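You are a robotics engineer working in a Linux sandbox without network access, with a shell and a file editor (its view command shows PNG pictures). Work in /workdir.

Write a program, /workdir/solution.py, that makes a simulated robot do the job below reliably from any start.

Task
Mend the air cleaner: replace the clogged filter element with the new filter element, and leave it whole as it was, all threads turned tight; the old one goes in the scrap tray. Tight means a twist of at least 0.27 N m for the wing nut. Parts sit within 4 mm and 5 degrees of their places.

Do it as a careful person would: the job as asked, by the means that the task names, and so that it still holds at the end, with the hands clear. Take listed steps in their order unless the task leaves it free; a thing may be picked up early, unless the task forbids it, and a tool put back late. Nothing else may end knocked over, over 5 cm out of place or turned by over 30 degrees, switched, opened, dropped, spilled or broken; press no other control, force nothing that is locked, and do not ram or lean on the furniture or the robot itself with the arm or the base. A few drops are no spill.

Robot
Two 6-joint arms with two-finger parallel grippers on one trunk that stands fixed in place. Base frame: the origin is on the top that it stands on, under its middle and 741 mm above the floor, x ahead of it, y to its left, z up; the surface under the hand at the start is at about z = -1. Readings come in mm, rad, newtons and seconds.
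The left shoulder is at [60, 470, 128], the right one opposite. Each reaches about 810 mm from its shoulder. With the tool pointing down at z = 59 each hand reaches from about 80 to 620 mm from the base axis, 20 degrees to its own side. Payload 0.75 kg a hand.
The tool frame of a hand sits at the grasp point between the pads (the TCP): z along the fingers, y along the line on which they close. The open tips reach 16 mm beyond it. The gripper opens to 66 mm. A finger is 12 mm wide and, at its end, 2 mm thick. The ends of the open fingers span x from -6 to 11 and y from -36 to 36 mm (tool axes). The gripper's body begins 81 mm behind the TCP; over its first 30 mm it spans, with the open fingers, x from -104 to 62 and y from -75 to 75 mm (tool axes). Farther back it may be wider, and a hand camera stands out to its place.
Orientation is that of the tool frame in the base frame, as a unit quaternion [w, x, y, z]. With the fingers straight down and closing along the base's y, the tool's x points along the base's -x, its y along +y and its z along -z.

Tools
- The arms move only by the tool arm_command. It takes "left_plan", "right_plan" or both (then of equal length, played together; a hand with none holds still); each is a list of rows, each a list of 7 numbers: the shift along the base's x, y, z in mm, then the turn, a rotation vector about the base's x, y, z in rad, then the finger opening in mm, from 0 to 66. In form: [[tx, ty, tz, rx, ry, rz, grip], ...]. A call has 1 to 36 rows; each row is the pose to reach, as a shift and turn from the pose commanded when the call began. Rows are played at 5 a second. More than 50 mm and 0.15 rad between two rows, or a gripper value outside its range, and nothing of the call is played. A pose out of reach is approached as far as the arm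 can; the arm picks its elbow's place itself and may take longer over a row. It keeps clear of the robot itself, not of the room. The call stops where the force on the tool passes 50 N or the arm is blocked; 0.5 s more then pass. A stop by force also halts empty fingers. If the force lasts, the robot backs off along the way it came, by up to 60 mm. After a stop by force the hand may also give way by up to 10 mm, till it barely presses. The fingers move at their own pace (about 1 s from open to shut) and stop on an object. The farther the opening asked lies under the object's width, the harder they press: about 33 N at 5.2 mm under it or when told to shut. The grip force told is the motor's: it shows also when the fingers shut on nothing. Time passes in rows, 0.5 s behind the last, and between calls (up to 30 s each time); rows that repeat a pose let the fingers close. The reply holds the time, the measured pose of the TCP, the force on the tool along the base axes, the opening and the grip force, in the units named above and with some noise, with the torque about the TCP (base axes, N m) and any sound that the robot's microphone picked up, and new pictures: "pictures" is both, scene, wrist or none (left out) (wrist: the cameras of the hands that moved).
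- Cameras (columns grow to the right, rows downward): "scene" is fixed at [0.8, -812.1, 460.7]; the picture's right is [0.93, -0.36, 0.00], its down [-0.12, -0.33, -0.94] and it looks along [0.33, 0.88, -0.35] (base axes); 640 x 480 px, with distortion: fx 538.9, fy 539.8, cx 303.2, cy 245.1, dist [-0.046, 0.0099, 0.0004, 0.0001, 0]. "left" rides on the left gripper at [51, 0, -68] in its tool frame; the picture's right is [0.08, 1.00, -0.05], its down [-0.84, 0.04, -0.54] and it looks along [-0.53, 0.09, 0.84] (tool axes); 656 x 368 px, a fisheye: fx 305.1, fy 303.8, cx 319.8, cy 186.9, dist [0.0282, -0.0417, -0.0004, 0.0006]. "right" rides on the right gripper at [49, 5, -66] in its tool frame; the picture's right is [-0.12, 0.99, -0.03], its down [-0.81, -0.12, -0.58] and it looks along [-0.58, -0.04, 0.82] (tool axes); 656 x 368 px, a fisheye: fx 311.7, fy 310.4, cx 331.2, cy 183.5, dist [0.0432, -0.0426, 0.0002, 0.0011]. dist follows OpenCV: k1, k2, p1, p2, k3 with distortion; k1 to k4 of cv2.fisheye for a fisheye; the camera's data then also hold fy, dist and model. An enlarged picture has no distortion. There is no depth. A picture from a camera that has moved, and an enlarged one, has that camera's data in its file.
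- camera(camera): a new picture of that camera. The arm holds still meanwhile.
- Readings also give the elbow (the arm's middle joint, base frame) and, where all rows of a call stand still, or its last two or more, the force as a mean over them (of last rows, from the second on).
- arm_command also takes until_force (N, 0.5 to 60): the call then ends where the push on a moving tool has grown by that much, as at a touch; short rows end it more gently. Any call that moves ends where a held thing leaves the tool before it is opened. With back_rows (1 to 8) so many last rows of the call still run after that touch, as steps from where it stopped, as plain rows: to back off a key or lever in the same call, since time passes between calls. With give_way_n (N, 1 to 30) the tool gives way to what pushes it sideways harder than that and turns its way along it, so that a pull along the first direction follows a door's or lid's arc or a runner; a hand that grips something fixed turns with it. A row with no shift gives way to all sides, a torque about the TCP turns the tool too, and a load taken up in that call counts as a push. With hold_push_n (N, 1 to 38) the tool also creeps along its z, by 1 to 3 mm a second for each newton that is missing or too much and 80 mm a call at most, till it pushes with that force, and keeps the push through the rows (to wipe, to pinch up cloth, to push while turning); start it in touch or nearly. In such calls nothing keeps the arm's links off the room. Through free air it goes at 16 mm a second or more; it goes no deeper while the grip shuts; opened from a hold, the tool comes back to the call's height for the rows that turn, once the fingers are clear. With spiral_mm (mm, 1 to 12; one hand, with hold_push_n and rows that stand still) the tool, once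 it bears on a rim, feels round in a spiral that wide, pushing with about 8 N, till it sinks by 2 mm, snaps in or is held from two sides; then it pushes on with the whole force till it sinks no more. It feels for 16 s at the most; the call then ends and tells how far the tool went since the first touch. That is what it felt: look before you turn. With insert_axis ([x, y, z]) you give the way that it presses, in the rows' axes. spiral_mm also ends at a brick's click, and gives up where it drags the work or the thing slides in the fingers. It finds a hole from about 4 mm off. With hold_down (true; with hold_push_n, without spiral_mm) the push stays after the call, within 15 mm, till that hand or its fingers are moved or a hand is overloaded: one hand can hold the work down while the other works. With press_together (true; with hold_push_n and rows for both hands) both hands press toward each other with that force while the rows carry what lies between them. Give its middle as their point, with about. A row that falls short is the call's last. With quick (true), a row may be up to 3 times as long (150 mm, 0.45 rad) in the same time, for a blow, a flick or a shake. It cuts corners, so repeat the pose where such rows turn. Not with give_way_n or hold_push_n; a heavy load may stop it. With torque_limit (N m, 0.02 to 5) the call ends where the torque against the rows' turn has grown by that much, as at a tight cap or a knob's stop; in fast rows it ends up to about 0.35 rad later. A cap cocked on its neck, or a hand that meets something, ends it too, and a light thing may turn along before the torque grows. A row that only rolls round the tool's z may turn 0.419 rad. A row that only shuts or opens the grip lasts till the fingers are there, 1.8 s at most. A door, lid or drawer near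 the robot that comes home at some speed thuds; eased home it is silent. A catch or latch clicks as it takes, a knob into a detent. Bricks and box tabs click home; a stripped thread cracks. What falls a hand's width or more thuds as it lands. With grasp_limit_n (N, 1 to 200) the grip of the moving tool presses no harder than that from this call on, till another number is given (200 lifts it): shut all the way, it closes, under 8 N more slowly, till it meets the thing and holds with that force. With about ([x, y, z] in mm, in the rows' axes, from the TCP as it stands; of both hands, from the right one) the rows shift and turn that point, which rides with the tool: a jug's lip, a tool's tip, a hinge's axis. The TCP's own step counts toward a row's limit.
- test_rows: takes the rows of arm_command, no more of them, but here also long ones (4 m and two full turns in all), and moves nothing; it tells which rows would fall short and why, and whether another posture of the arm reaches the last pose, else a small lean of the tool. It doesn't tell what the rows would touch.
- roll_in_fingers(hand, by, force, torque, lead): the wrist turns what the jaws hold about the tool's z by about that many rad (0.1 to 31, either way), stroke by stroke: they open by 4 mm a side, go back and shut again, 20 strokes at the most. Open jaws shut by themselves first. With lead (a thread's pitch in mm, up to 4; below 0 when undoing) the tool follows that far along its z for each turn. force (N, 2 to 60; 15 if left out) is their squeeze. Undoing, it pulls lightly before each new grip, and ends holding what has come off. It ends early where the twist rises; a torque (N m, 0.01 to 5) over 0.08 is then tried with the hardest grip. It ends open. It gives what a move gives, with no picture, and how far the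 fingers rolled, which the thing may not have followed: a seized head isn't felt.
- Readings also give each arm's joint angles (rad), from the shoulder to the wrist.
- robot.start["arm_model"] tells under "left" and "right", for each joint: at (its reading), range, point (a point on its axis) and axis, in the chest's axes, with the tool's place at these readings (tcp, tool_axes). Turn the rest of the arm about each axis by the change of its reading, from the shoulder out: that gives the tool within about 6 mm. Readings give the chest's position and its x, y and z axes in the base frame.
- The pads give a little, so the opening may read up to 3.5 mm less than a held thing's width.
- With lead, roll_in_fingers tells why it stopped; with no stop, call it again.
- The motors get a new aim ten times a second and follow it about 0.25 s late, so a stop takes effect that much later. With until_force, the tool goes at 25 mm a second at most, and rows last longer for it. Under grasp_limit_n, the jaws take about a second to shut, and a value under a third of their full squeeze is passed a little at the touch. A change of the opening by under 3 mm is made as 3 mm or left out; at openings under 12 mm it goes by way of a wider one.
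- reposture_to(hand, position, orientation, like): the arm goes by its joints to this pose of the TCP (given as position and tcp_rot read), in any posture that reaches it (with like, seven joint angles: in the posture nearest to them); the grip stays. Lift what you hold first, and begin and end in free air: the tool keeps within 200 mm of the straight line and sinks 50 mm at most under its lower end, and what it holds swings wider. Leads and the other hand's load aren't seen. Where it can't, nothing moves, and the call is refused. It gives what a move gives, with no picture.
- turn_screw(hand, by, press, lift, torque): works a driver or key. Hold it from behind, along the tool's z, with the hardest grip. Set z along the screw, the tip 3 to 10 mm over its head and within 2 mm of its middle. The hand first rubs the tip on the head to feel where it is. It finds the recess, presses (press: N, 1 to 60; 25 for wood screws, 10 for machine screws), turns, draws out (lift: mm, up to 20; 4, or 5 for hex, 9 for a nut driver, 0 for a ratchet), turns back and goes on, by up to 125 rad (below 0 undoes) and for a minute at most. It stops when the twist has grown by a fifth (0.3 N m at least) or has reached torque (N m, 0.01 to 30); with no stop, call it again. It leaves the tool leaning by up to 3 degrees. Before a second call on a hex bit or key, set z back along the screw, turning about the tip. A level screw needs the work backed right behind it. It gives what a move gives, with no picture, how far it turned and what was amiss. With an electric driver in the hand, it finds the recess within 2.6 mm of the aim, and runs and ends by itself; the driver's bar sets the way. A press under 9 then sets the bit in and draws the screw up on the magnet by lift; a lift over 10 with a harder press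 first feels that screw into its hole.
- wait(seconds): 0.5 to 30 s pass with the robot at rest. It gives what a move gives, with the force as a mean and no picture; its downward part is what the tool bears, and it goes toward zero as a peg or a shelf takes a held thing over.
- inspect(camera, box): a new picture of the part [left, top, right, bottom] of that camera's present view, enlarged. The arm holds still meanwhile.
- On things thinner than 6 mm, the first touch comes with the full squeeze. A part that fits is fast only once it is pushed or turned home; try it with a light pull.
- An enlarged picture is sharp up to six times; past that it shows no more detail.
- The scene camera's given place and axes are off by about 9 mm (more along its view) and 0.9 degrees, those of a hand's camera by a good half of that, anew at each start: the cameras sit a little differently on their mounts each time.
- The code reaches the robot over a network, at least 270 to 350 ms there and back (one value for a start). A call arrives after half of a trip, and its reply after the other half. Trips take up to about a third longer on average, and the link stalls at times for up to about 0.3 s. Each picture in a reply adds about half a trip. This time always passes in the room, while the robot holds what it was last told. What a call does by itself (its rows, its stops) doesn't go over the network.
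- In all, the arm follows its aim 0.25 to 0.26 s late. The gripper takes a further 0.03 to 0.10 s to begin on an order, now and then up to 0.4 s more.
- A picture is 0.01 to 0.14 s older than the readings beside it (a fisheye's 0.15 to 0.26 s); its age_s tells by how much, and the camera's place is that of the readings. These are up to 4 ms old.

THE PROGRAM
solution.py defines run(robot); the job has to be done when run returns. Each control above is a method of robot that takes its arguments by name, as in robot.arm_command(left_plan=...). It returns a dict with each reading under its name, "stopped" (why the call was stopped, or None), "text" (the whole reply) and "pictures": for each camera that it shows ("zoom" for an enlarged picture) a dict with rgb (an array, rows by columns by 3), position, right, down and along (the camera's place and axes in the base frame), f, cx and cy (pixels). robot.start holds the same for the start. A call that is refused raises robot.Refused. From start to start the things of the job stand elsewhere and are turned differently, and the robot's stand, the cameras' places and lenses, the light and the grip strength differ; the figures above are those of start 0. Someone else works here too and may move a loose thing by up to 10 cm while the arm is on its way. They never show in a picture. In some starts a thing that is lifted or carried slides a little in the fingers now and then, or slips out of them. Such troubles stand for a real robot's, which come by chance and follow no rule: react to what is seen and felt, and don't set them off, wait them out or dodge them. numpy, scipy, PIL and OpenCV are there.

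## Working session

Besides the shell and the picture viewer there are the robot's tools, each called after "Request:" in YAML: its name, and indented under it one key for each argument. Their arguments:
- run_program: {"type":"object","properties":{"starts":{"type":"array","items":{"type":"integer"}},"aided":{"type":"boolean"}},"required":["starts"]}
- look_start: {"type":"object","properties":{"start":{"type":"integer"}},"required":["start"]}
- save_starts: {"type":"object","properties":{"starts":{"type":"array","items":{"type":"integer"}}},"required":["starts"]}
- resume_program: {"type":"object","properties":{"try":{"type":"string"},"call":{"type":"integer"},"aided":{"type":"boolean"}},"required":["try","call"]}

Start 0 reads:
time: 0.0
left_position: [282.2, 71.4, 304.4]
left_tcp_rot: [-0.003, 0.0, 1.0, 0.007]
left_wrist_force: [0.2, 0.4, 0.0]
left_moment: [0.03, 0.0, -0.01]
left_opening: 66.0
left_gripper_force: 0.0
left_joint angles: [1.063, 0.489, 0.0, 0.599, 0.0, 2.07, 1.061]
left_elbow: [154.0, 301.1, 365.0]
right_position: [269.0, -110.2, 305.2]
right_tcp_rot: [-0.003, 0.0, 1.0, -0.005]
right_wrist_force: [-0.3, 1.7, 0.8]
right_moment: [-0.05, 0.06, 0.04]
right_opening: 66.0
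right_gripper_force: 0.0
right_joint angles: [1.044, 0.269, 0.0, 0.951, 0.0, 1.936, 1.044]
right_elbow: [129.1, -352.0, 402.0]
chest position: [0.1, 0.0, 128.1]
chest axes: [[1.0, 0.0, 0.0], [0.0, 1.0, 0.0], [0.0, 0.0, 1.0]]
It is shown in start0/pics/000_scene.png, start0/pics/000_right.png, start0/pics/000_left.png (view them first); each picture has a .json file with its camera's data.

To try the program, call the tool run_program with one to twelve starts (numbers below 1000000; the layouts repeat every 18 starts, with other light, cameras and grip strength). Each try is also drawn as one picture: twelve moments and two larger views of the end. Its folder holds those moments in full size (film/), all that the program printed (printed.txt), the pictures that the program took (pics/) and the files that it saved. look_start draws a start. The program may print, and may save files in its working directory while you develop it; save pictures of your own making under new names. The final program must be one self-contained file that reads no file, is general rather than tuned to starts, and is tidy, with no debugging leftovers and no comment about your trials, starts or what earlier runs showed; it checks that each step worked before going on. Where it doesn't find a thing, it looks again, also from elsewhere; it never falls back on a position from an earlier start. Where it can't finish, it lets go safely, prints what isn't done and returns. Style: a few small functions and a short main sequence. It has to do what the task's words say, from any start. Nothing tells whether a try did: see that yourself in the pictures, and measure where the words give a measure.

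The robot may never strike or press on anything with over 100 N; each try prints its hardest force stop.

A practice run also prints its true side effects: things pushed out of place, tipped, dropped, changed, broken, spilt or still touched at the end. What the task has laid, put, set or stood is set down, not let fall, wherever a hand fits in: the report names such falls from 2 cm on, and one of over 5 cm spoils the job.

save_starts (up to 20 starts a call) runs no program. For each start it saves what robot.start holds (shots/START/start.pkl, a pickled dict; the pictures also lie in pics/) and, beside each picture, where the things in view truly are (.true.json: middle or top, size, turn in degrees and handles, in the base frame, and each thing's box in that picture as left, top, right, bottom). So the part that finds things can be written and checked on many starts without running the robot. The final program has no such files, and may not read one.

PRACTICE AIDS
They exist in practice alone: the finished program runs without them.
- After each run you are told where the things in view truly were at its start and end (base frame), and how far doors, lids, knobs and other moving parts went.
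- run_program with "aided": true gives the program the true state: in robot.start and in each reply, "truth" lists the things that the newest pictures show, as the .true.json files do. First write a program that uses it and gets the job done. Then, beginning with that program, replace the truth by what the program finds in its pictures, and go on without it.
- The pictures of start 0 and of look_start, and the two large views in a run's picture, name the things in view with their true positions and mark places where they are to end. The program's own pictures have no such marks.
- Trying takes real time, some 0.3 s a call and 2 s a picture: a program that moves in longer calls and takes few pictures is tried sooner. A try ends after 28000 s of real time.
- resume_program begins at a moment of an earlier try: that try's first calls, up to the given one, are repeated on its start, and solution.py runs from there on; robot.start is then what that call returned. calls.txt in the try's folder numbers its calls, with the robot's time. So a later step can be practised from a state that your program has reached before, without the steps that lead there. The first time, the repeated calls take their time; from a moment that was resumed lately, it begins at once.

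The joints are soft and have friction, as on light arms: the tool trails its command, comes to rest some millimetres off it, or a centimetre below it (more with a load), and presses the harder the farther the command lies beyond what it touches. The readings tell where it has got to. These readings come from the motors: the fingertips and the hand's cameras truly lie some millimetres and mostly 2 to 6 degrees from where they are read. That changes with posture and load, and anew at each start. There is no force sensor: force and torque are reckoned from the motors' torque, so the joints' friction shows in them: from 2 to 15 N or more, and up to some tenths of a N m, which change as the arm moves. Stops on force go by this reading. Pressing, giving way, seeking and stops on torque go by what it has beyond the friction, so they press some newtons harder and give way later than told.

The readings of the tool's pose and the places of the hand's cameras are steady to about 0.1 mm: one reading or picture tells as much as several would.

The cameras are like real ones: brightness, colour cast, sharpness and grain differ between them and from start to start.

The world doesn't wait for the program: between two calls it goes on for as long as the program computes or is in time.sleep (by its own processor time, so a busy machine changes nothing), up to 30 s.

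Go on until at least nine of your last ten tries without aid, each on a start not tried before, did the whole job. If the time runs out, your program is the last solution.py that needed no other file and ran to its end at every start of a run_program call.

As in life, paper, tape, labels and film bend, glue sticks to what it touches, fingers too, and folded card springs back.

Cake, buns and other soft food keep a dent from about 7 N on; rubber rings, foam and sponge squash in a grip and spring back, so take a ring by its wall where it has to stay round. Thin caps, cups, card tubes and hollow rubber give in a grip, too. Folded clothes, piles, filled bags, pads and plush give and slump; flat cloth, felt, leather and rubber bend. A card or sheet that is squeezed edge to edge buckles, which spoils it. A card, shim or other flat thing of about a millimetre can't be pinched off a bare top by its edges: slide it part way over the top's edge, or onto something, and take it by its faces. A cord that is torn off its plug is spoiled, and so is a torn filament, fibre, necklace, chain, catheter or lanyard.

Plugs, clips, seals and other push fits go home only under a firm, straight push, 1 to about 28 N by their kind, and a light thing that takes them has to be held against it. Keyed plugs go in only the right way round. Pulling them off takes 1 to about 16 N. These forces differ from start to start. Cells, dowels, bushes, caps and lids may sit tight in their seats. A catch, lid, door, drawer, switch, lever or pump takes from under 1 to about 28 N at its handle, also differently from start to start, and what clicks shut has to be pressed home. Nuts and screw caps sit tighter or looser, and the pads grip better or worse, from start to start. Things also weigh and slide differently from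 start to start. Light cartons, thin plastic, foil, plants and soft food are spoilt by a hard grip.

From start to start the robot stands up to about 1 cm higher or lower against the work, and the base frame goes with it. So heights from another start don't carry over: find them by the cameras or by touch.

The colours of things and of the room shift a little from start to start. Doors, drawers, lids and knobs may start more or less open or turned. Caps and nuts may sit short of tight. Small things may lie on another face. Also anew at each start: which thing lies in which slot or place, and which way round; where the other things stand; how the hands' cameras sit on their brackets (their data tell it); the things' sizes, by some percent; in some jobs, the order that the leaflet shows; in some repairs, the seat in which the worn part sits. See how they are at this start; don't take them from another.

```bash
cd /workdir && ls -laR . | head -50 && cat start0/pics/*.json; nproc; free -g; python3 -c "import cv2, numpy, scipy; print(cv2.__version__, numpy.__version__, scipy.__version__)"
```

```text
.:
total 16
drwxr-xr-x  4 agent agent 4096 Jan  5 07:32 .
drwxr-xr-x 22 root  root  4096 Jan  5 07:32 ..
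drwxr-xr-x  2 agent agent 4096 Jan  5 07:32 pics
drwxr-xr-x  3 agent agent 4096 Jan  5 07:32 start0

./pics:
total 8
drwxr-xr-x 2 agent agent 4096 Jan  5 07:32 .
drwxr-xr-x 4 agent agent 4096 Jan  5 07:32 ..

./start0:
total 12
drwxr-xr-x 3 agent agent 4096 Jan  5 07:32 .
drwxr-xr-x 4 agent agent 4096 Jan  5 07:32 ..
drwxr-xr-x 2 agent agent 4096 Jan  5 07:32 pics

./start0/pics:
total 1112
drwxr-xr-x 2 agent agent   4096 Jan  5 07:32 .
drwxr-xr-x 3 agent agent   4096 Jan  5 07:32 ..
-rw-r--r-- 1 agent agent    271 Jan  1  1970 000_left.json
-rw-r--r-- 1 agent agent 289388 Jan  1  1970 000_left.png
-rw-r--r-- 1 agent agent    272 Jan  1  1970 000_right.json
-rw-r--r-- 1 agent agent 340479 Jan  1  1970 000_right.png
-rw-r--r-- 1 agent agent    271 Jan  1  1970 000_scene.json
-rw-r--r-- 1 agent agent 480232 Jan  1  1970 000_scene.png
{"position": [232.3, 68.7, 372.6], "right": [-0.0783, 0.9947, 0.0673], "down": [0.8464, 0.0307, 0.5316], "along": [0.5267, 0.0985, -0.8444], "f": 305.1, "cx": 319.8, "cy": 186.9, "fy": 303.8, "dist": [0.0282, -0.0417, -0.0004, 0.0006], "model": "fisheye", "age_s": 0.183}{"position": [219.9, -105.0, 371.4], "right": [0.118, 0.9927, 0.0238], "down": [0.8113, -0.1102, 0.5741], "along": [0.5725, -0.0486, -0.8185], "f": 311.7, "cx": 331.2, "cy": 183.5, "fy": 310.4, "dist": [0.0432, -0.0426, 0.0002, 0.0011], "model": "fisheye", "age_s": 0.238}{"position": [0.8, -812.1, 460.7], "right": [0.9348, -0.3551, 0.0], "down": [-0.1243, -0.3273, -0.9367], "along": [0.3326, 0.8756, -0.3501], "f": 538.9, "cx": 303.2, "cy": 245.1, "fy": 539.8, "dist": [-0.046, 0.0099, 0.0004, 0.0001, 0], "model": "radial", "age_s": 0.084}2
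               total        used        free      shared  buff/cache   available
Mem:               3           0           3           0           0           3
Swap:              0           0           0
4.12.0 2.3.5 1.16.1
```

View /workdir/start0/pics/000_scene.png

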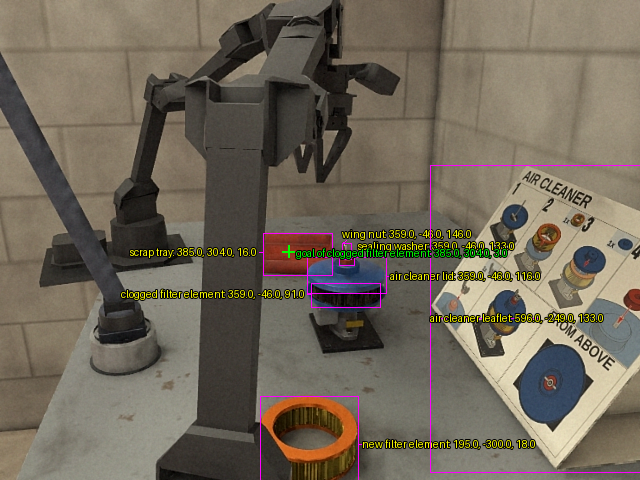

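View /workdir/start0/pics/000_right.png

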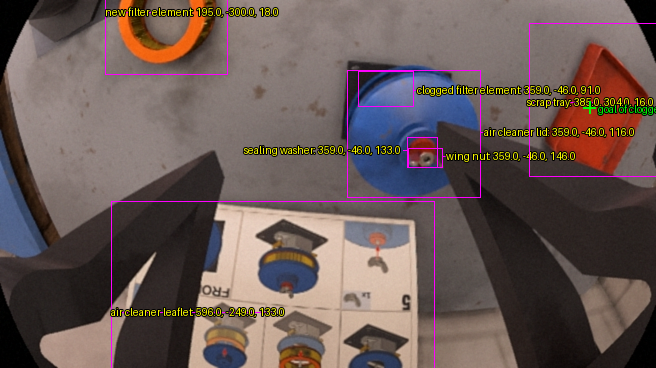

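View /workdir/start0/pics/000_left.png

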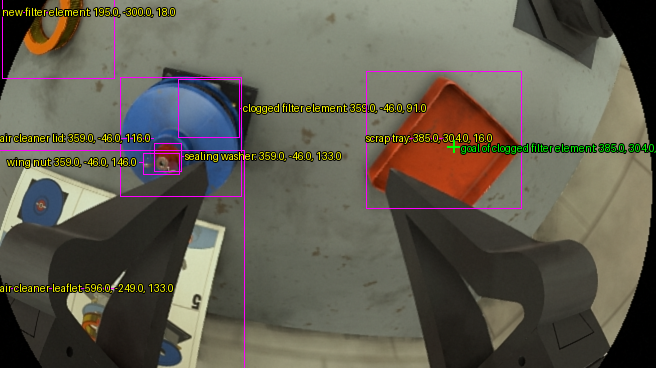

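Request:
save_starts:
  starts: [0,1,2,3,4,5,6,7,8,9,10,11,12,13,14,15,16,17]

```text
shots/0: start.pkl, pics/000_scene.true.json, pics/000_right.true.json, pics/000_left.true.json
shots/1: start.pkl, pics/000_scene.true.json, pics/000_right.true.json, pics/000_left.true.json
shots/2: start.pkl, pics/000_scene.true.json, pics/000_right.true.json, pics/000_left.true.json
shots/3: start.pkl, pics/000_scene.true.json, pics/000_right.true.json, pics/000_left.true.json
shots/4: start.pkl, pics/000_scene.true.json, pics/000_right.true.json, pics/000_left.true.json
shots/5: start.pkl, pics/000_scene.true.json, pics/000_right.true.json, pics/000_left.true.json
shots/6: start.pkl, pics/000_scene.true.json, pics/000_right.true.json, pics/000_left.true.json
shots/7: start.pkl, pics/000_scene.true.json, pics/000_right.true.json, pics/000_left.true.json
shots/8: start.pkl, pics/000_scene.true.json, pics/000_right.true.json, pics/000_left.true.json
shots/9: start.pkl, pics/000_scene.true.json, pics/000_right.true.json, pics/000_left.true.json
shots/10: start.pkl, pics/000_scene.true.json, pics/000_right.true.json, pics/000_left.true.json
shots/11: start.pkl, pics/000_scene.true.json, pics/000_right.true.json, pics/000_left.true.json
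shots/12: start.pkl, pics/000_scene.true.json, pics/000_right.true.json, pics/000_left.true.json
shots/13: start.pkl, pics/000_scene.true.json, pics/000_right.true.json, pics/000_left.true.json
shots/14: start.pkl, pics/000_scene.true.json, pics/000_right.true.json, pics/000_left.true.json
shots/15: start.pkl, pics/000_scene.true.json, pics/000_right.true.json, pics/000_left.true.json
shots/16: start.pkl, pics/000_scene.true.json, pics/000_right.true.json, pics/000_left.true.json
shots/17: start.pkl, pics/000_scene.true.json, pics/000_right.true.json, pics/000_left.true.json
```

```bash
cd /workdir && ls shots/0 shots/0/pics && cat shots/0/pics/000_scene.true.json && python3 -c "
import pickle
d=pickle.load(open('shots/0/start.pkl','rb'))
for k,v in d.items():
    if k=='pictures':
        for c,p in v.items(): print(c,{kk:(vv if kk!='rgb' else vv.shape) for kk,vv in p.items()})
    else: print(k,repr(v))
"
```

```text
shots/0:
pics
start.pkl

shots/0/pics:
000_left.json
000_left.png
000_left.true.json
000_right.json
000_right.png
000_right.true.json
000_scene.json
000_scene.png
000_scene.true.json
{"time_s": 0.0, "things": [{"name": "new filter element", "centre": [195.0, -300.0, 18.0], "size": [115.0, 115.0, 39.0], "yaw": 165.0, "tilt": 0, "foot_top_z": [-1.0, 38.0], "box": [260, 396, 358, 487]}, {"name": "air cleaner lid", "centre": [359.0, -46.0, 116.0], "size": [130.0, 130.0, 25.0], "yaw": -101.0, "tilt": 0, "foot_top_z": [103.0, 128.0], "box": [307, 257, 386, 293]}, {"name": "sealing washer", "centre": [359.0, -46.0, 133.0], "size": [25.0, 25.0, 8.0], "yaw": -101.0, "tilt": 0, "foot_top_z": [128.0, 137.0], "box": [339, 255, 354, 265]}, {"name": "wing nut", "centre": [359.0, -46.0, 146.0], "size": [35.0, 13.0, 19.0], "yaw": -101.0, "tilt": 0, "foot_top_z": [137.0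, 156.0], "box": [342, 243, 351, 259]}, {"name": "clogged filter element", "centre": [359.0, -46.0, 91.0], "size": [115.0, 115.0, 39.0], "yaw": -101.0, "tilt": 0, "foot_top_z": [71.0, 110.0], "box": [311, 283, 380, 307]}, {"name": "scrap", "top": [385.0, 304.0, 3.0], "size": [174.0, 174.0], "yaw": -114.0}, {"name": "scrap tray", "centre": [385.0, 304.0, 16.0], "size": [180.0, 180.0, 33.0], "yaw": -114.0, "tilt": 0, "foot_top_z": [-1.0, 32.0], "box": [263, 233, 332, 275]}, {"name": "air cleaner leaflet", "centre": [596.0, -249.0, 133.0], "size": [426.0, 195.0, 269.0], "yaw": -103.0, "tilt": 0, "foot_top_z": [-1.0, 268.0], "box": [430, 165, 644, 472]}]}stopped None
text 'time: 0.0\nleft_position: [282.2, 71.4, 304.4]\nleft_tcp_rot: [-0.003, 0.0, 1.0, 0.007]\nleft_wrist_force: [0.2, 0.4, 0.0]\nleft_moment: [0.03, 0.0, -0.01]\nleft_opening: 66.0\nleft_gripper_force: 0.0\nleft_joint angles: [1.063, 0.489, 0.0, 0.599, 0.0, 2.07, 1.061]\nleft_elbow: [154.0, 301.1, 365.0]\nright_position: [269.0, -110.2, 305.2]\nright_tcp_rot: [-0.003, 0.0, 1.0, -0.005]\nright_wrist_force: [-0.3, 1.7, 0.8]\nright_moment: [-0.05, 0.06, 0.04]\nright_opening: 66.0\nright_gripper_force: 0.0\nright_joint angles: [1.044, 0.269, 0.0, 0.951, 0.0, 1.936, 1.044]\nright_elbow: [129.1, -352.0, 402.0]\nchest position: [0.1, 0.0, 128.1]\nchest axes: [[1.0, 0.0, 0.0], [0.0, 1.0, 0.0], [0.0, 0.0, 1.0]]'
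time 0.0
left_position [282.2, 71.4, 304.4]
left_tcp_rot [-0.003, 0.0, 1.0, 0.007]
left_wrist_force [0.2, 0.4, 0.0]
left_moment [0.03, 0.0, -0.01]
left_opening 66.0
left_gripper_force 0.0
left_joint angles [1.063, 0.489, 0.0, 0.599, 0.0, 2.07, 1.061]
left_elbow [154.0, 301.1, 365.0]
right_position [269.0, -110.2, 305.2]
right_tcp_rot [-0.003, 0.0, 1.0, -0.005]
right_wrist_force [-0.3, 1.7, 0.8]
right_moment [-0.05, 0.06, 0.04]
right_opening 66.0
right_gripper_force 0.0
right_joint angles [1.044, 0.269, 0.0, 0.951, 0.0, 1.936, 1.044]
right_elbow [129.1, -352.0, 402.0]
chest position [0.1, 0.0, 128.1]
chest axes [[1.0, 0.0, 0.0], [0.0, 1.0, 0.0], [0.0, 0.0, 1.0]]
scene {'position': array([ 8.000e-01, -8.121e+02,  4.607e+02]), 'right': array([ 0.9348, -0.3551,  0.    ]), 'down': array([-0.1243, -0.3273, -0.9367]), 'along': array([ 0.3326,  0.8756, -0.3501]), 'f': 538.9, 'cx': 303.2, 'cy': 245.1, 'fy': 539.8, 'dist': array([-0.046 ,  0.0099,  0.0004,  0.0001,  0.    ]), 'model': 'radial', 'age_s': 0.084, 'rgb': (480, 640, 3)}
right {'position': array([ 219.9, -105. ,  371.4]), 'right': array([0.118 , 0.9927, 0.0238]), 'down': array([ 0.8113, -0.1102,  0.5741]), 'along': array([ 0.5725, -0.0486, -0.8185]), 'f': 311.7, 'cx': 331.2, 'cy': 183.5, 'fy': 310.4, 'dist': array([ 0.0432, -0.0426,  0.0002,  0.0011]), 'model': 'fisheye', 'age_s': 0.238, 'rgb': (368, 656, 3)}
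left {'position': array([232.3,  68.7, 372.6]), 'right': array([-0.0783,  0.9947,  0.0673]), 'down': array([0.8464, 0.0307, 0.5316]), 'along': array([ 0.5267,  0.0985, -0.8444]), 'f': 305.1, 'cx': 319.8, 'cy': 186.9, 'fy': 303.8, 'dist': array([ 0.0282, -0.0417, -0.0004,  0.0006]), 'model': 'fisheye', 'age_s': 0.183, 'rgb': (368, 656, 3)}
arm_model {'left': {'at': [1.06238, 0.48956, 0.00017, 0.59812, 0.0, 2.06961, 1.06203], 'range': [[-3.05433, 3.05433], [-1.81514, 1.22173], [0.0, 0.0], [0.03491, 3.10669], [-3.05433, 3.05433], [-1.8326, 2.19911], [-3.05433, 3.05433]], 'point': [[60.0, 470.0, -48.0], [60.0, 470.0, 0.0], [60.0, 470.0, 0.0], [154.3, 300.9, 236.8], [240.5, 146.2, 329.7], [283.6, 68.8, 376.2], [282.8, 70.2, 271.4]], 'axis': [[0.0, 0.0, -1.0], [0.8735, 0.4868, 0.0], [0.0, 0.0, 0.0], [0.8735, 0.4868, 0.0], [-0.4311, 0.7735, -0.4646], [0.8735, 0.4868, 0.0], [0.0076, -0.0136, 0.9999]], 'slides': [False, False, False, False, False, False, False], 'tcp': [282.1, 71.5, 176.5], 'tool_axes': [[-1.0, -0.0005, 0.0068], [-0.0004, 0.9999, 0.0136], [-0.0068, 0.0136, -0.9999]]}, 'right': {'at': [1.04458, 0.26826, 0.0, 0.95033, 0.00035, 1.93574, 1.04336], 'range': [[-3.05433, 3.05433], [-1.81514, 1.22173], [0.0, 0.0], [0.03491, 3.10669], [-3.05433, 3.05433], [-1.8326, 2.19911], [-3.05433, 3.05433]], 'point': [[60.0, -470.0, -48.0], [60.0, -470.0, 0.0], [60.0, -470.0, 0.0], [128.8, -351.6, 273.5], [223.1, -189.3, 342.5], [270.3, -108.1, 377.0], [269.5, -109.2, 272.2]], 'axis': [[0.0, 0.0, 1.0], [-0.8647, 0.5023, 0.0], [0.0, 0.0, 0.0], [-0.8647, 0.5023, 0.0], [0.4715, 0.8116, 0.3448], [-0.8647, 0.5022, 0.0004], [-0.0068, -0.0109, -0.9999]], 'slides': [False, False, False, False, False, False, False], 'tcp': [269.0, -110.3, 177.2], 'tool_axes': [[-1.0, -0.0004, 0.006], [-0.0005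, 0.9999, -0.0109], [-0.006, -0.0109, -0.9999]]}}
```

```bash
cd /workdir && python3 -c "
import json,pickle
for s in range(18):
    th={}
    for c in ['scene','left','right']:
        for t in json.load(open(f'shots/{s}/pics/000_{c}.true.json'))['things']:
            th.setdefault(t['name'],dict(t,cams=''))
            th[t['name']]['cams']+=c[0]
    d=pickle.load(open(f'shots/{s}/start.pkl','rb'))
    print(s,d['left_position'],d['right_position'],d['pictures']['scene']['position'],d['chest position'])
    for n,t in sorted(th.items()):
        if n=='scrap':continue
        print('   ',n,t.get('centre'),t['size'],t['yaw'],t.get('tilt'),t.get('foot_top_z'),t['cams'])
"
python3 -c "
import cv2,numpy as np
for c in ['scene','left','right']:
    ims=[cv2.imread(f'/workdir/shots/{s}/pics/000_{c}.png') for s in range(18)]
    for k in range(2):
        m=np.vstack([np.hstack(ims[k*9+i*3:k*9+i*3+3]) for i in range(3)])
        cv2.imwrite(f'/tmp/m_{c}{k}.jpg',m)
"
```

```text
0 [282.2, 71.4, 304.4] [269.0, -110.2, 305.2] [ 8.000e-01 -8.121e+02  4.607e+02] [0.1, 0.0, 128.1]
    air cleaner leaflet [596.0, -249.0, 133.0] [426.0, 195.0, 269.0] -103.0 0 [-1.0, 268.0] slr
    air cleaner lid [359.0, -46.0, 116.0] [130.0, 130.0, 25.0] -101.0 0 [103.0, 128.0] slr
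    clogged filter element [359.0, -46.0, 91.0] [115.0, 115.0, 39.0] -101.0 0 [71.0, 110.0] slr
    new filter element [195.0, -300.0, 18.0] [115.0, 115.0, 39.0] 165.0 0 [-1.0, 38.0] slr
    scrap tray [385.0, 304.0, 16.0] [180.0, 180.0, 33.0] -114.0 0 [-1.0, 32.0] slr
    sealing washer [359.0, -46.0, 133.0] [25.0, 25.0, 8.0] -101.0 0 [128.0, 137.0] slr
    wing nut [359.0, -46.0, 146.0] [35.0, 13.0, 19.0] -101.0 0 [137.0, 156.0] slr
1 [259.1, 132.2, 333.2] [271.1, -104.2, 307.4] [ 183.  -848.1  434.1] [-0.3, -0.1, 127.9]
    air cleaner leaflet [641.0, -190.0, 141.0] [453.0, 208.0, 286.0] -91.0 0 [-2.0, 284.0] slr
    air cleaner lid [371.0, -53.0, 117.0] [132.0, 132.0, 25.0] -89.0 0 [104.0, 130.0] slr
    clogged filter element [371.0, -53.0, 91.0] [117.0, 117.0, 39.0] -89.0 0 [71.0, 111.0] slr
    new filter element [400.0, -213.0, 18.0] [117.0, 117.0, 39.0] 64.0 0 [-2.0, 38.0] slr
    scrap tray [343.0, 283.0, 13.0] [180.0, 180.0, 30.0] -88.0 0 [-2.0, 28.0] slr
    sealing washer [371.0, -53.0, 134.0] [25.0, 25.0, 8.0] -89.0 0 [130.0, 138.0] slr
    wing nut [371.0, -53.0, 148.0] [36.0, 13.0, 19.0] -89.0 0 [138.0, 157.0] slr
2 [279.7, 218.0, 323.6] [300.4, -470.3, 325.6] [ -137.6 -1206.2   577. ] [0.0, -0.2, 127.8]
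    air cleaner leaflet [564.0, -210.0, 135.0] [436.0, 200.0, 275.0] -82.0 0 [-3.0, 272.0] slr
    air cleaner lid [340.0, 51.0, 128.0] [146.0, 146.0, 28.0] -89.0 0 [114.0, 142.0] slr
    clogged filter element [340.0, 51.0, 100.0] [129.0, 129.0, 44.0] -89.0 0 [78.0, 121.0] slr
    new filter element [267.0, -240.0, 19.0] [129.0, 129.0, 44.0] 62.0 0 [-3.0, 40.0] slr
    scrap tray [316.0, 375.0, 12.0] [169.0, 169.0, 30.0] -75.0 0 [-3.0, 27.0] slr
    sealing washer [340.0, 51.0, 147.0] [28.0, 28.0, 9.0] -89.0 0 [142.0, 151.0] slr
    wing nut [340.0, 51.0, 163.0] [39.0, 14.0, 21.0] -34.0 0 [152.0, 174.0] slr
3 [303.0, 184.9, 318.5] [268.9, -109.8, 316.7] [ 266.  -956.5  515.4] [-0.1, -0.0, 128.3]
    air cleaner lid [382.0, 19.0, 125.0] [140.0, 140.0, 27.0] -84.0 0 [111.0, 138.0] slr
    clogged filter element [382.0, 19.0, 97.0] [124.0, 124.0, 42.0] -84.0 0 [76.0, 118.0] slr
    new filter element [259.0, -286.0, 19.0] [124.0, 124.0, 42.0] 173.0 0 [-2.0, 40.0] slr
    scrap tray [322.0, 361.0, 13.0] [173.0, 173.0, 30.0] -77.0 0 [-2.0, 29.0] slr
    sealing washer [382.0, 19.0, 143.0] [27.0, 27.0, 9.0] -84.0 0 [138.0, 147.0] slr
    wing nut [382.0, 19.0, 157.0] [38.0, 14.0, 20.0] -84.0 0 [147.0, 168.0] slr
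4 [300.1, 470.6, 325.5] [283.0, -214.6, 328.6] [ -362.1 -1457.7   759. ] [0.0, 0.0, 128.0]
    air cleaner leaflet [595.0, -200.0, 131.0] [432.0, 198.0, 273.0] -95.0 0 [-5.0, 268.0] slr
    air cleaner lid [338.0, -73.0, 131.0] [152.0, 152.0, 29.0] -95.0 0 [117.0, 146.0] slr
    clogged filter element [338.0, -73.0, 102.0] [134.0, 134.0, 45.0] -95.0 0 [79.0, 124.0] slr
    new filter element [282.0, -337.0, 18.0] [134.0, 134.0, 45.0] -145.0 0 [-5.0, 40.0] slr
    scrap tray [319.0, 241.0, 10.0] [181.0, 181.0, 30.0] -92.0 0 [-5.0, 25.0] slr
    sealing washer [338.0, -73.0, 151.0] [29.0, 29.0, 10.0] -95.0 0 [146.0, 156.0] slr
    wing nut [338.0, -73.0, 167.0] [41.0, 15.0, 22.0] -95.0 0 [156.0, 178.0] slr
5 [262.7, 124.1, 312.1] [281.4, -72.0, 312.3] [ 234.9 -859.9  387.2] [-0.1, 0.0, 128.0]
    air cleaner leaflet [641.0, -74.0, 125.0] [415.0, 190.0, 262.0] -84.0 0 [-6.0, 256.0] slr
    air cleaner lid [399.0, 26.0, 120.0] [140.0, 140.0, 27.0] -94.0 0 [106.0, 133.0] slr
    clogged filter element [399.0, 26.0, 92.0] [124.0, 124.0, 42.0] -94.0 0 [71.0, 113.0] slr
    new filter element [361.0, -309.0, 15.0] [124.0, 124.0, 42.0] -83.0 0 [-6.0, 36.0] slr
    scrap tray [387.0, 379.0, 11.0] [167.0, 167.0, 34.0] -90.0 0 [-6.0, 27.0] slr
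    sealing washer [399.0, 26.0, 138.0] [27.0, 27.0, 9.0] -94.0 0 [133.0, 142.0] slr
    wing nut [399.0, 26.0, 153.0] [38.0, 14.0, 20.0] -112.0 0 [143.0, 164.0] slr
6 [262.3, 125.0, 302.5] [271.5, -104.3, 301.0] [-266.6  664.2  587.2] [0.0, 0.0, 128.0]
    air cleaner leaflet [616.0, -149.0, 120.0] [396.0, 182.0, 250.0] -88.0 0 [-5.0, 245.0] slr
    air cleaner lid [351.0, 28.0, 112.0] [130.0, 130.0, 25.0] -95.0 0 [100.0, 125.0] slr
    clogged filter element [351.0, 28.0, 87.0] [115.0, 115.0, 39.0] -95.0 0 [67.0, 106.0] slr
    new filter element [313.0, -379.0, 15.0] [115.0, 115.0, 39.0] -151.0 0 [-5.0, 34.0] slr
    scrap tray [340.0, 348.0, 12.0] [194.0, 194.0, 33.0] -99.0 0 [-5.0, 28.0] slr
    sealing washer [351.0, 28.0, 129.0] [25.0, 25.0, 8.0] -95.0 0 [125.0, 133.0] slr
    wing nut [351.0, 28.0, 143.0] [35.0, 13.0, 19.0] 126.0 0 [134.0, 153.0] slr
7 [299.9, 469.6, 326.6] [301.2, -187.8, 330.4] [    9.7 -1212.7   646.6] [0.1, -0.1, 127.9]
    air cleaner lid [384.0, -88.0, 135.0] [150.0, 150.0, 29.0] -91.0 0 [120.0, 149.0] slr
    clogged filter element [384.0, -88.0, 105.0] [133.0, 133.0, 45.0] -91.0 0 [83.0, 128.0] slr
    new filter element [373.0, -368.0, 22.0] [133.0, 133.0, 45.0] -1.0 0 [0.0, 44.0] slr
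    scrap tray [372.0, 229.0, 15.0] [173.0, 173.0, 31.0] -97.0 0 [0.0, 31.0] slr
    sealing washer [384.0, -88.0, 154.0] [29.0, 29.0, 10.0] -91.0 0 [149.0, 158.0] slr
    wing nut [384.0, -88.0, 170.0] [40.0, 15.0, 22.0] 16.0 0 [159.0, 181.0] slr
8 [302.3, 186.0, 311.7] [274.7, -93.3, 311.3] [-547.2 -733.   638. ] [0.0, -0.1, 128.1]
    air cleaner leaflet [616.0, -151.0, 138.0] [448.0, 206.0, 283.0] -98.0 0 [-3.0, 280.0] slr
    air cleaner lid [318.0, 5.0, 120.0] [137.0, 137.0, 26.0] -97.0 0 [107.0, 133.0] slr
    clogged filter element [318.0, 5.0, 93.0] [121.0, 121.0, 41.0] -97.0 0 [73.0, 113.0] slr
    new filter element [294.0, -240.0, 17.0] [121.0, 121.0, 41.0] -176.0 0 [-3.0, 38.0] slr
    scrap tray [337.0, 314.0, 14.0] [173.0, 173.0, 35.0] -103.0 0 [-3.0, 31.0] slr
    sealing washer [318.0, 5.0, 137.0] [26.0, 26.0, 9.0] -97.0 0 [133.0, 142.0] slr
    wing nut [318.0, 5.0, 152.0] [37.0, 13.0, 20.0] -97.0 0 [142.0, 162.0] slr
9 [278.1, 85.0, 329.1] [255.0, -138.7, 329.3] [-708.  -828.7  550.2] [-0.0, 0.1, 127.9]
    air cleaner lid [359.0, 12.0, 134.0] [149.0, 149.0, 29.0] -78.0 0 [120.0, 148.0] slr
    clogged filter element [359.0, 12.0, 105.0] [132.0, 132.0, 45.0] -78.0 0 [82.0, 127.0] slr
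    new filter element [359.0, -443.0, 22.0] [132.0, 132.0, 45.0] -131.0 0 [0.0, 44.0] slr
    scrap tray [274.0, 328.0, 16.0] [189.0, 189.0, 33.0] -81.0 0 [0.0, 33.0] slr
    sealing washer [359.0, 12.0, 153.0] [29.0, 29.0, 10.0] -78.0 0 [148.0, 158.0] slr
    wing nut [359.0, 12.0, 169.0] [40.0, 15.0, 22.0] -78.0 0 [158.0, 180.0] slr
10 [299.9, 469.8, 325.1] [295.3, -196.7, 324.4] [    5.5 -1274.    532.7] [0.0, 0.1, 127.9]
    air cleaner leaflet [535.0, -262.0, 133.0] [426.0, 195.0, 269.0] -87.0 0 [-2.0, 267.0] slr
    air cleaner lid [277.0, -77.0, 129.0] [145.0, 145.0, 28.0] -83.0 0 [115.0, 143.0] slr
    clogged filter element [277.0, -77.0, 101.0] [129.0, 129.0, 43.0] -83.0 0 [79.0, 122.0] slr
    new filter element [227.0, -280.0, 20.0] [129.0, 129.0, 43.0] -167.0 0 [-2.0, 42.0] slr
    scrap tray [214.0, 250.0, 15.0] [191.0, 191.0, 33.0] -84.0 0 [-2.0, 31.0] slr
    sealing washer [277.0, -77.0, 148.0] [28.0, 28.0, 9.0] -83.0 0 [143.0, 152.0] slr
    wing nut [277.0, -77.0, 164.0] [39.0, 14.0, 21.0] 50.0 0 [154.0, 175.0] slr
11 [271.6, 104.5, 315.4] [281.2, -73.4, 314.9] [  -74.3 -1182.1   504.6] [-0.2, -0.1, 128.0]
    air cleaner leaflet [571.0, -217.0, 124.0] [422.0, 194.0, 267.0] -94.0 0 [-9.0, 258.0] slr
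    air cleaner lid [313.0, 20.0, 121.0] [145.0, 145.0, 28.0] -95.0 0 [107.0, 135.0] slr
    clogged filter element [313.0, 20.0, 93.0] [128.0, 128.0, 43.0] -95.0 0 [71.0, 115.0] slr
    new filter element [235.0, -315.0, 13.0] [128.0, 128.0, 43.0] 39.0 0 [-9.0, 34.0] slr
    scrap tray [327.0, 346.0, 6.0] [192.0, 192.0, 31.0] -84.0 0 [-9.0, 22.0] slr
    sealing washer [313.0, 20.0, 140.0] [28.0, 28.0, 9.0] -95.0 0 [135.0, 145.0] slr
    wing nut [313.0, 20.0, 155.0] [39.0, 14.0, 21.0] -95.0 0 [145.0, 166.0] slr
12 [396.7, 469.6, 302.3] [281.8, -215.5, 305.6] [-618.5 -900.3  700.9] [0.2, -0.2, 128.1]
    air cleaner leaflet [519.0, -423.0, 127.0] [410.0, 188.0, 259.0] -109.0 0 [-3.0, 256.0] slr
    air cleaner lid [296.0, -101.0, 115.0] [131.0, 131.0, 25.0] -97.0 0 [103.0, 128.0] slr
    clogged filter element [296.0, -101.0, 89.0] [116.0, 116.0, 39.0] -97.0 0 [70.0, 109.0] slr
    new filter element [324.0, -290.0, 17.0] [116.0, 116.0, 39.0] 177.0 0 [-3.0, 36.0] slr
    scrap tray [314.0, 219.0, 12.0] [184.0, 184.0, 30.0] -102.0 0 [-3.0, 27.0] slr
    sealing washer [296.0, -101.0, 132.0] [25.0, 25.0, 8.0] -97.0 0 [128.0, 136.0] slr
    wing nut [296.0, -101.0, 146.0] [35.0, 13.0, 19.0] -97.0 0 [136.0, 155.0] slr
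13 [263.4, 122.7, 318.1] [267.7, -111.7, 317.4] [-571.1 -574.7  398.8] [-0.1, -0.0, 128.0]
    air cleaner leaflet [500.0, -346.0, 129.0] [439.0, 201.0, 277.0] -100.0 0 [-9.0, 268.0] slr
    air cleaner lid [271.0, -44.0, 123.0] [148.0, 148.0, 28.0] -101.0 0 [109.0, 137.0] slr
    clogged filter element [271.0, -44.0, 94.0] [131.0, 131.0, 44.0] -101.0 0 [72.0, 116.0] slr
    new filter element [291.0, 294.0, 13.0] [131.0, 131.0, 44.0] -26.0 0 [-9.0, 35.0] slr
    scrap tray [155.0, -241.0, 6.0] [179.0, 179.0, 31.0] -94.0 0 [-9.0, 21.0] slr
    sealing washer [271.0, -44.0, 142.0] [28.0, 28.0, 9.0] -101.0 0 [137.0, 147.0] slr
    wing nut [271.0, -44.0, 158.0] [40.0, 15.0, 22.0] -101.0 0 [147.0, 168.0] slr
14 [300.5, 470.3, 325.2] [272.7, -225.8, 326.6] [-767.1 -523.3  632.3] [-0.1, -0.2, 128.1]
    air cleaner leaflet [654.0, -264.0, 118.0] [390.0, 179.0, 246.0] -111.0 0 [-5.0, 241.0] slr
    air cleaner lid [384.0, -79.0, 130.0] [150.0, 150.0, 29.0] -90.0 0 [116.0, 144.0] slr
    clogged filter element [384.0, -79.0, 101.0] [133.0, 133.0, 45.0] -90.0 0 [78.0, 123.0] slr
    new filter element [333.0, -396.0, 17.0] [133.0, 133.0, 45.0] -103.0 0 [-5.0, 40.0] slr
    scrap tray [363.0, 249.0, 10.0] [191.0, 191.0, 30.0] -83.0 0 [-5.0, 25.0] slr
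    sealing washer [384.0, -79.0, 149.0] [29.0, 29.0, 10.0] -90.0 0 [144.0, 154.0] slr
    wing nut [384.0, -79.0, 165.0] [40.0, 15.0, 22.0] -90.0 0 [154.0, 176.0] slr
15 [271.5, 105.2, 317.8] [303.1, -184.0, 317.8] [ -550.7 -1077.4   733.2] [0.2, -0.1, 127.9]
    air cleaner leaflet [488.0, -353.0, 132.0] [434.0, 199.0, 274.0] -93.0 0 [-5.0, 269.0] slr
    air cleaner lid [255.0, -48.0, 124.0] [143.0, 143.0, 28.0] -87.0 0 [110.0, 138.0] slr
    clogged filter element [255.0, -48.0, 96.0] [127.0, 127.0, 43.0] -87.0 0 [74.0, 117.0] slr
    new filter element [136.0, -234.0, 16.0] [127.0, 127.0, 43.0] 109.0 0 [-5.0, 38.0] slr
    scrap tray [229.0, 266.0, 11.0] [190.0, 190.0, 32.0] -100.0 0 [-5.0, 27.0] slr
    sealing washer [255.0, -48.0, 142.0] [28.0, 28.0, 9.0] -87.0 0 [138.0, 147.0] slr
    wing nut [255.0, -48.0, 157.0] [38.0, 14.0, 21.0] -87.0 0 [147.0, 168.0] slr
16 [300.1, 469.7, 326.0] [293.8, -199.4, 326.9] [-1042.   -966.7   637.9] [0.0, 0.0, 127.9]
    air cleaner leaflet [537.0, -349.0, 123.0] [398.0, 183.0, 251.0] -113.0 0 [-3.0, 249.0] slr
    air cleaner lid [313.0, -126.0, 131.0] [149.0, 149.0, 29.0] -101.0 0 [117.0, 146.0] slr
    clogged filter element [313.0, -126.0, 102.0] [132.0, 132.0, 45.0] -101.0 0 [80.0, 124.0] slr
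    new filter element [215.0, -268.0, 19.0] [132.0, 132.0, 45.0] -7.0 0 [-3.0, 42.0] slr
    scrap tray [359.0, 216.0, 13.0] [185.0, 185.0, 32.0] -113.0 0 [-3.0, 29.0] slr
    sealing washer [313.0, -126.0, 150.0] [29.0, 29.0, 10.0] -101.0 0 [146.0, 155.0] slr
    wing nut [313.0, -126.0, 166.0] [40.0, 15.0, 22.0] -101.0 0 [155.0, 177.0] slr
17 [300.5, 470.3, 325.5] [300.1, -469.6, 325.9] [-842.5 -775.6  592. ] [0.0, 0.1, 128.1]
    air cleaner leaflet [501.0, -402.0, 114.0] [391.0, 179.0, 247.0] -106.0 0 [-9.0, 238.0] slr
    air cleaner lid [328.0, -98.0, 126.0] [150.0, 150.0, 29.0] -99.0 0 [112.0, 141.0] slr
    clogged filter element [328.0, -98.0, 97.0] [133.0, 133.0, 45.0] -99.0 0 [74.0, 119.0] slr
    new filter element [138.0, -307.0, 13.0] [133.0, 133.0, 45.0] 85.0 0 [-9.0, 36.0] slr
    scrap tray [354.0, 252.0, 7.0] [188.0, 188.0, 32.0] -101.0 0 [-9.0, 23.0] slr
    sealing washer [328.0, -98.0, 145.0] [29.0, 29.0, 10.0] -99.0 0 [141.0, 150.0] slr
    wing nut [328.0, -98.0, 163.0] [40.0, 15.0, 22.0] 144.0 0 [152.0, 174.0] slr
```

View /tmp/m_scene0.jpg

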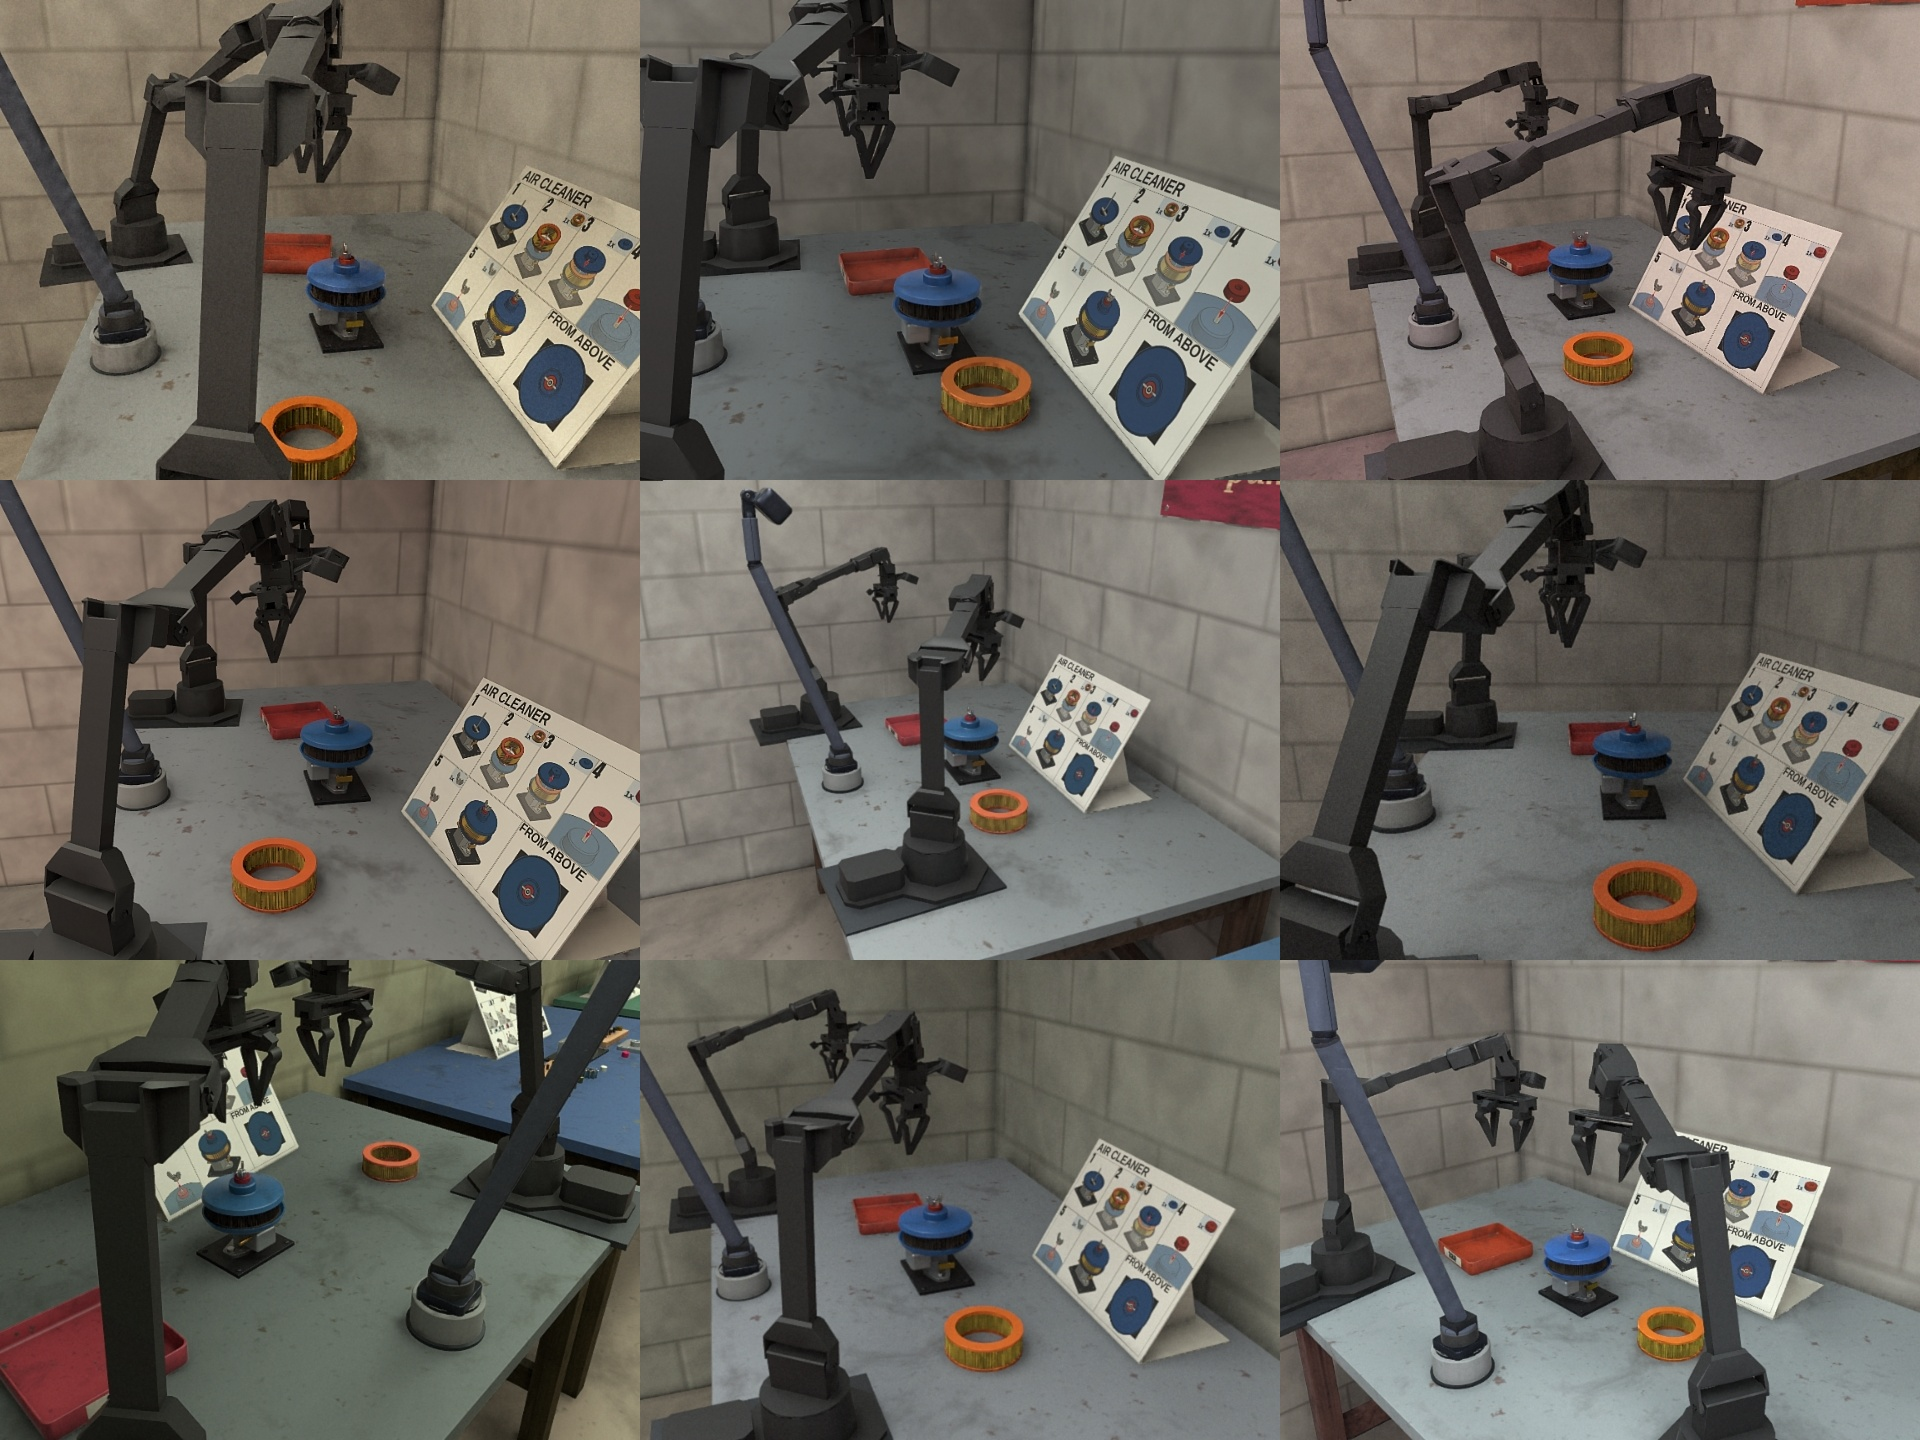

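```bash
cd /workdir && cat > solution.py <<'EOF'
import numpy as np, cv2
def run(robot):
    print([m for m in dir(robot) if not m.startswith('_')])
    print(robot.start.get('truth'))
    for i,b in enumerate([[245,240,352,320],[230,240,390,380],[430,160,590,300],[540,200,640,340],[380,240,540,380],[470,320,600,450]]):
        r=robot.inspect(camera='scene',box=b)
        p=r['pictures']['zoom']
        print(r['text'],{k:v for k,v in p.items() if k!='rgb'},p['rgb'].shape)
EOF
```

```text
(no output)
```

Request:
run_program:
  starts: [1]
  aided: true

```text
start 1: the program ran to its end; ended at 3 s after 6 calls; force stops 0; side effects: none; picture: runs/002_start1/film.png
truly, at the start (base frame, mm): new filter element middle [400.0, -213.0, 18.0], turned 64.0 degrees; air cleaner lid middle [371.0, -53.0, 117.0], turned -89.0 degrees; sealing washer middle [371.0, -53.0, 134.0], turned -89.0 degrees; wing nut middle [371.0, -53.0, 148.0], turned -89.0 degrees; clogged filter element middle [371.0, -53.0, 91.0], turned -89.0 degrees; scrap top [343.0, 283.0, 2.0], turned -88.0 degrees; scrap tray middle [343.0, 283.0, 13.0], turned -88.0 degrees; air cleaner leaflet middle [641.0, -190.0, 141.0], turned -91.0 degrees
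truly, at the end (base frame, mm): new filter element middle [400.0, -213.0, 18.0], turned 64.0 degrees; air cleaner lid middle [371.0, -53.0, 117.0], turned -89.0 degrees; sealing washer middle [371.0, -53.0, 134.0], turned -89.0 degrees; wing nut middle [371.0, -53.0, 148.0], turned -89.0 degrees; clogged filter element middle [371.0, -53.0, 91.0], turned -89.0 degrees; scrap top [343.0, 283.0, 2.0], turned -88.0 degrees; scrap tray middle [343.0, 283.0, 13.0], turned -88.0 degrees; air cleaner leaflet middle [641.0, -190.0, 141.0], turned -91.0 degrees
], 'yaw': -89.0, 'tilt': 0, 'foot_top_z': [130.0, 138.0]}, {'name': 'wing nut', 'centre': [371.0, -53.0, 148.0], 'size': [36.0, 13.0, 19.0], 'yaw': -89.0, 'tilt': 0, 'foot_top_z': [138.0, 157.0]}, {'name': 'clogged filter element', 'centre': [371.0, -53.0, 91.0], 'size': [117.0, 117.0, 39.0], 'yaw': -89.0, 'tilt': 0, 'foot_top_z': [71.0, 111.0]}, {'name': 'scrap', 'top': [343.0, 283.0, 2.0], 'size': [174.0, 174.0], 'yaw': -88.0}, {'name': 'scrap tray', 'centre': [343.0, 283.0, 13.0], 'size': [180.0, 180.0, 30.0], 'yaw': -88.0, 'tilt': 0, 'foot_top_z': [-2.0, 28.0]}, {'name': 'air cleaner leaflet', 'centre': [641.0, -190.0, 141.0], 'size': [453.0, 208.0, 286.0], 'yaw': -91.0, 'tilt': 0, 'foot_top_z': [-2.0, 284.0]}]
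5.97 times; it has an f, cx and cy of its own {'position': array([ 183. , -848.1,  434.1]), 'right': array([ 0.9621, -0.2727,  0.    ]), 'down': array([-0.0774, -0.2729, -0.9589]), 'along': array([ 0.2615,  0.9226, -0.2837]), 'f': 3477.8, 'cx': 431.2, 'cy': -34.5, 'age_s': 0.092} (480, 640, 3)
3.43 times; it has an f, cx and cy of its own {'position': array([ 183. , -848.1,  434.1]), 'right': array([ 0.9621, -0.2727,  0.    ]), 'down': array([-0.0774, -0.2729, -0.9589]), 'along': array([ 0.2615,  0.9226, -0.2837]), 'f': 1996.2, 'cx': 344.4, 'cy': -20.7, 'age_s': 0.099} (480, 640, 3)
3.41 times; it has an f, cx and cy of its own {'position': array([ 183. , -848.1,  434.1]), 'right': array([ 0.9621, -0.2727,  0.    ]), 'down': array([-0.0774, -0.2729, -0.9589]), 'along': array([ 0.2615,  0.9226, -0.2837]), 'f': 1985.6, 'cx': -341.8, 'cy': 253.8, 'age_s': 0.105} (480, 640, 3)
3.40 times; it has an f, cx and cy of its own {'position': array([ 183. , -848.1,  434.1]), 'right': array([ 0.9621, -0.2727,  0.    ]), 'down': array([-0.0774, -0.2729, -0.9589]), 'along': array([ 0.2615,  0.9226, -0.2837]), 'f': 1978.6, 'cx': -493.5, 'cy': 116.6, 'age_s': 0.091} (480, 640, 3)
3.41 times; it has an f, cx and cy of its own {'position': array([ 183. , -848.1,  434.1]), 'right': array([ 0.9621, -0.2727,  0.    ]), 'down': array([-0.0774, -0.2729, -0.9589]), 'along': array([ 0.2615,  0.9226, -0.2837]), 'f': 1987.9, 'cx': -170.7, 'cy': -20.6, 'age_s': 0.114} (480, 640, 3)
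3.64 times; it has an f, cx and cy of its own {'position': array([ 183. , -848.1,  434.1]), 'right': array([ 0.9621, -0.2727,  0.    ]), 'down': array([-0.0774, -0.2729, -0.9589]), 'along': array([ 0.2615,  0.9226, -0.2837]), 'f': 2117.3, 'cx': -479.5, 'cy': -313.1, 'age_s': 0.108} (480, 640, 3)
```

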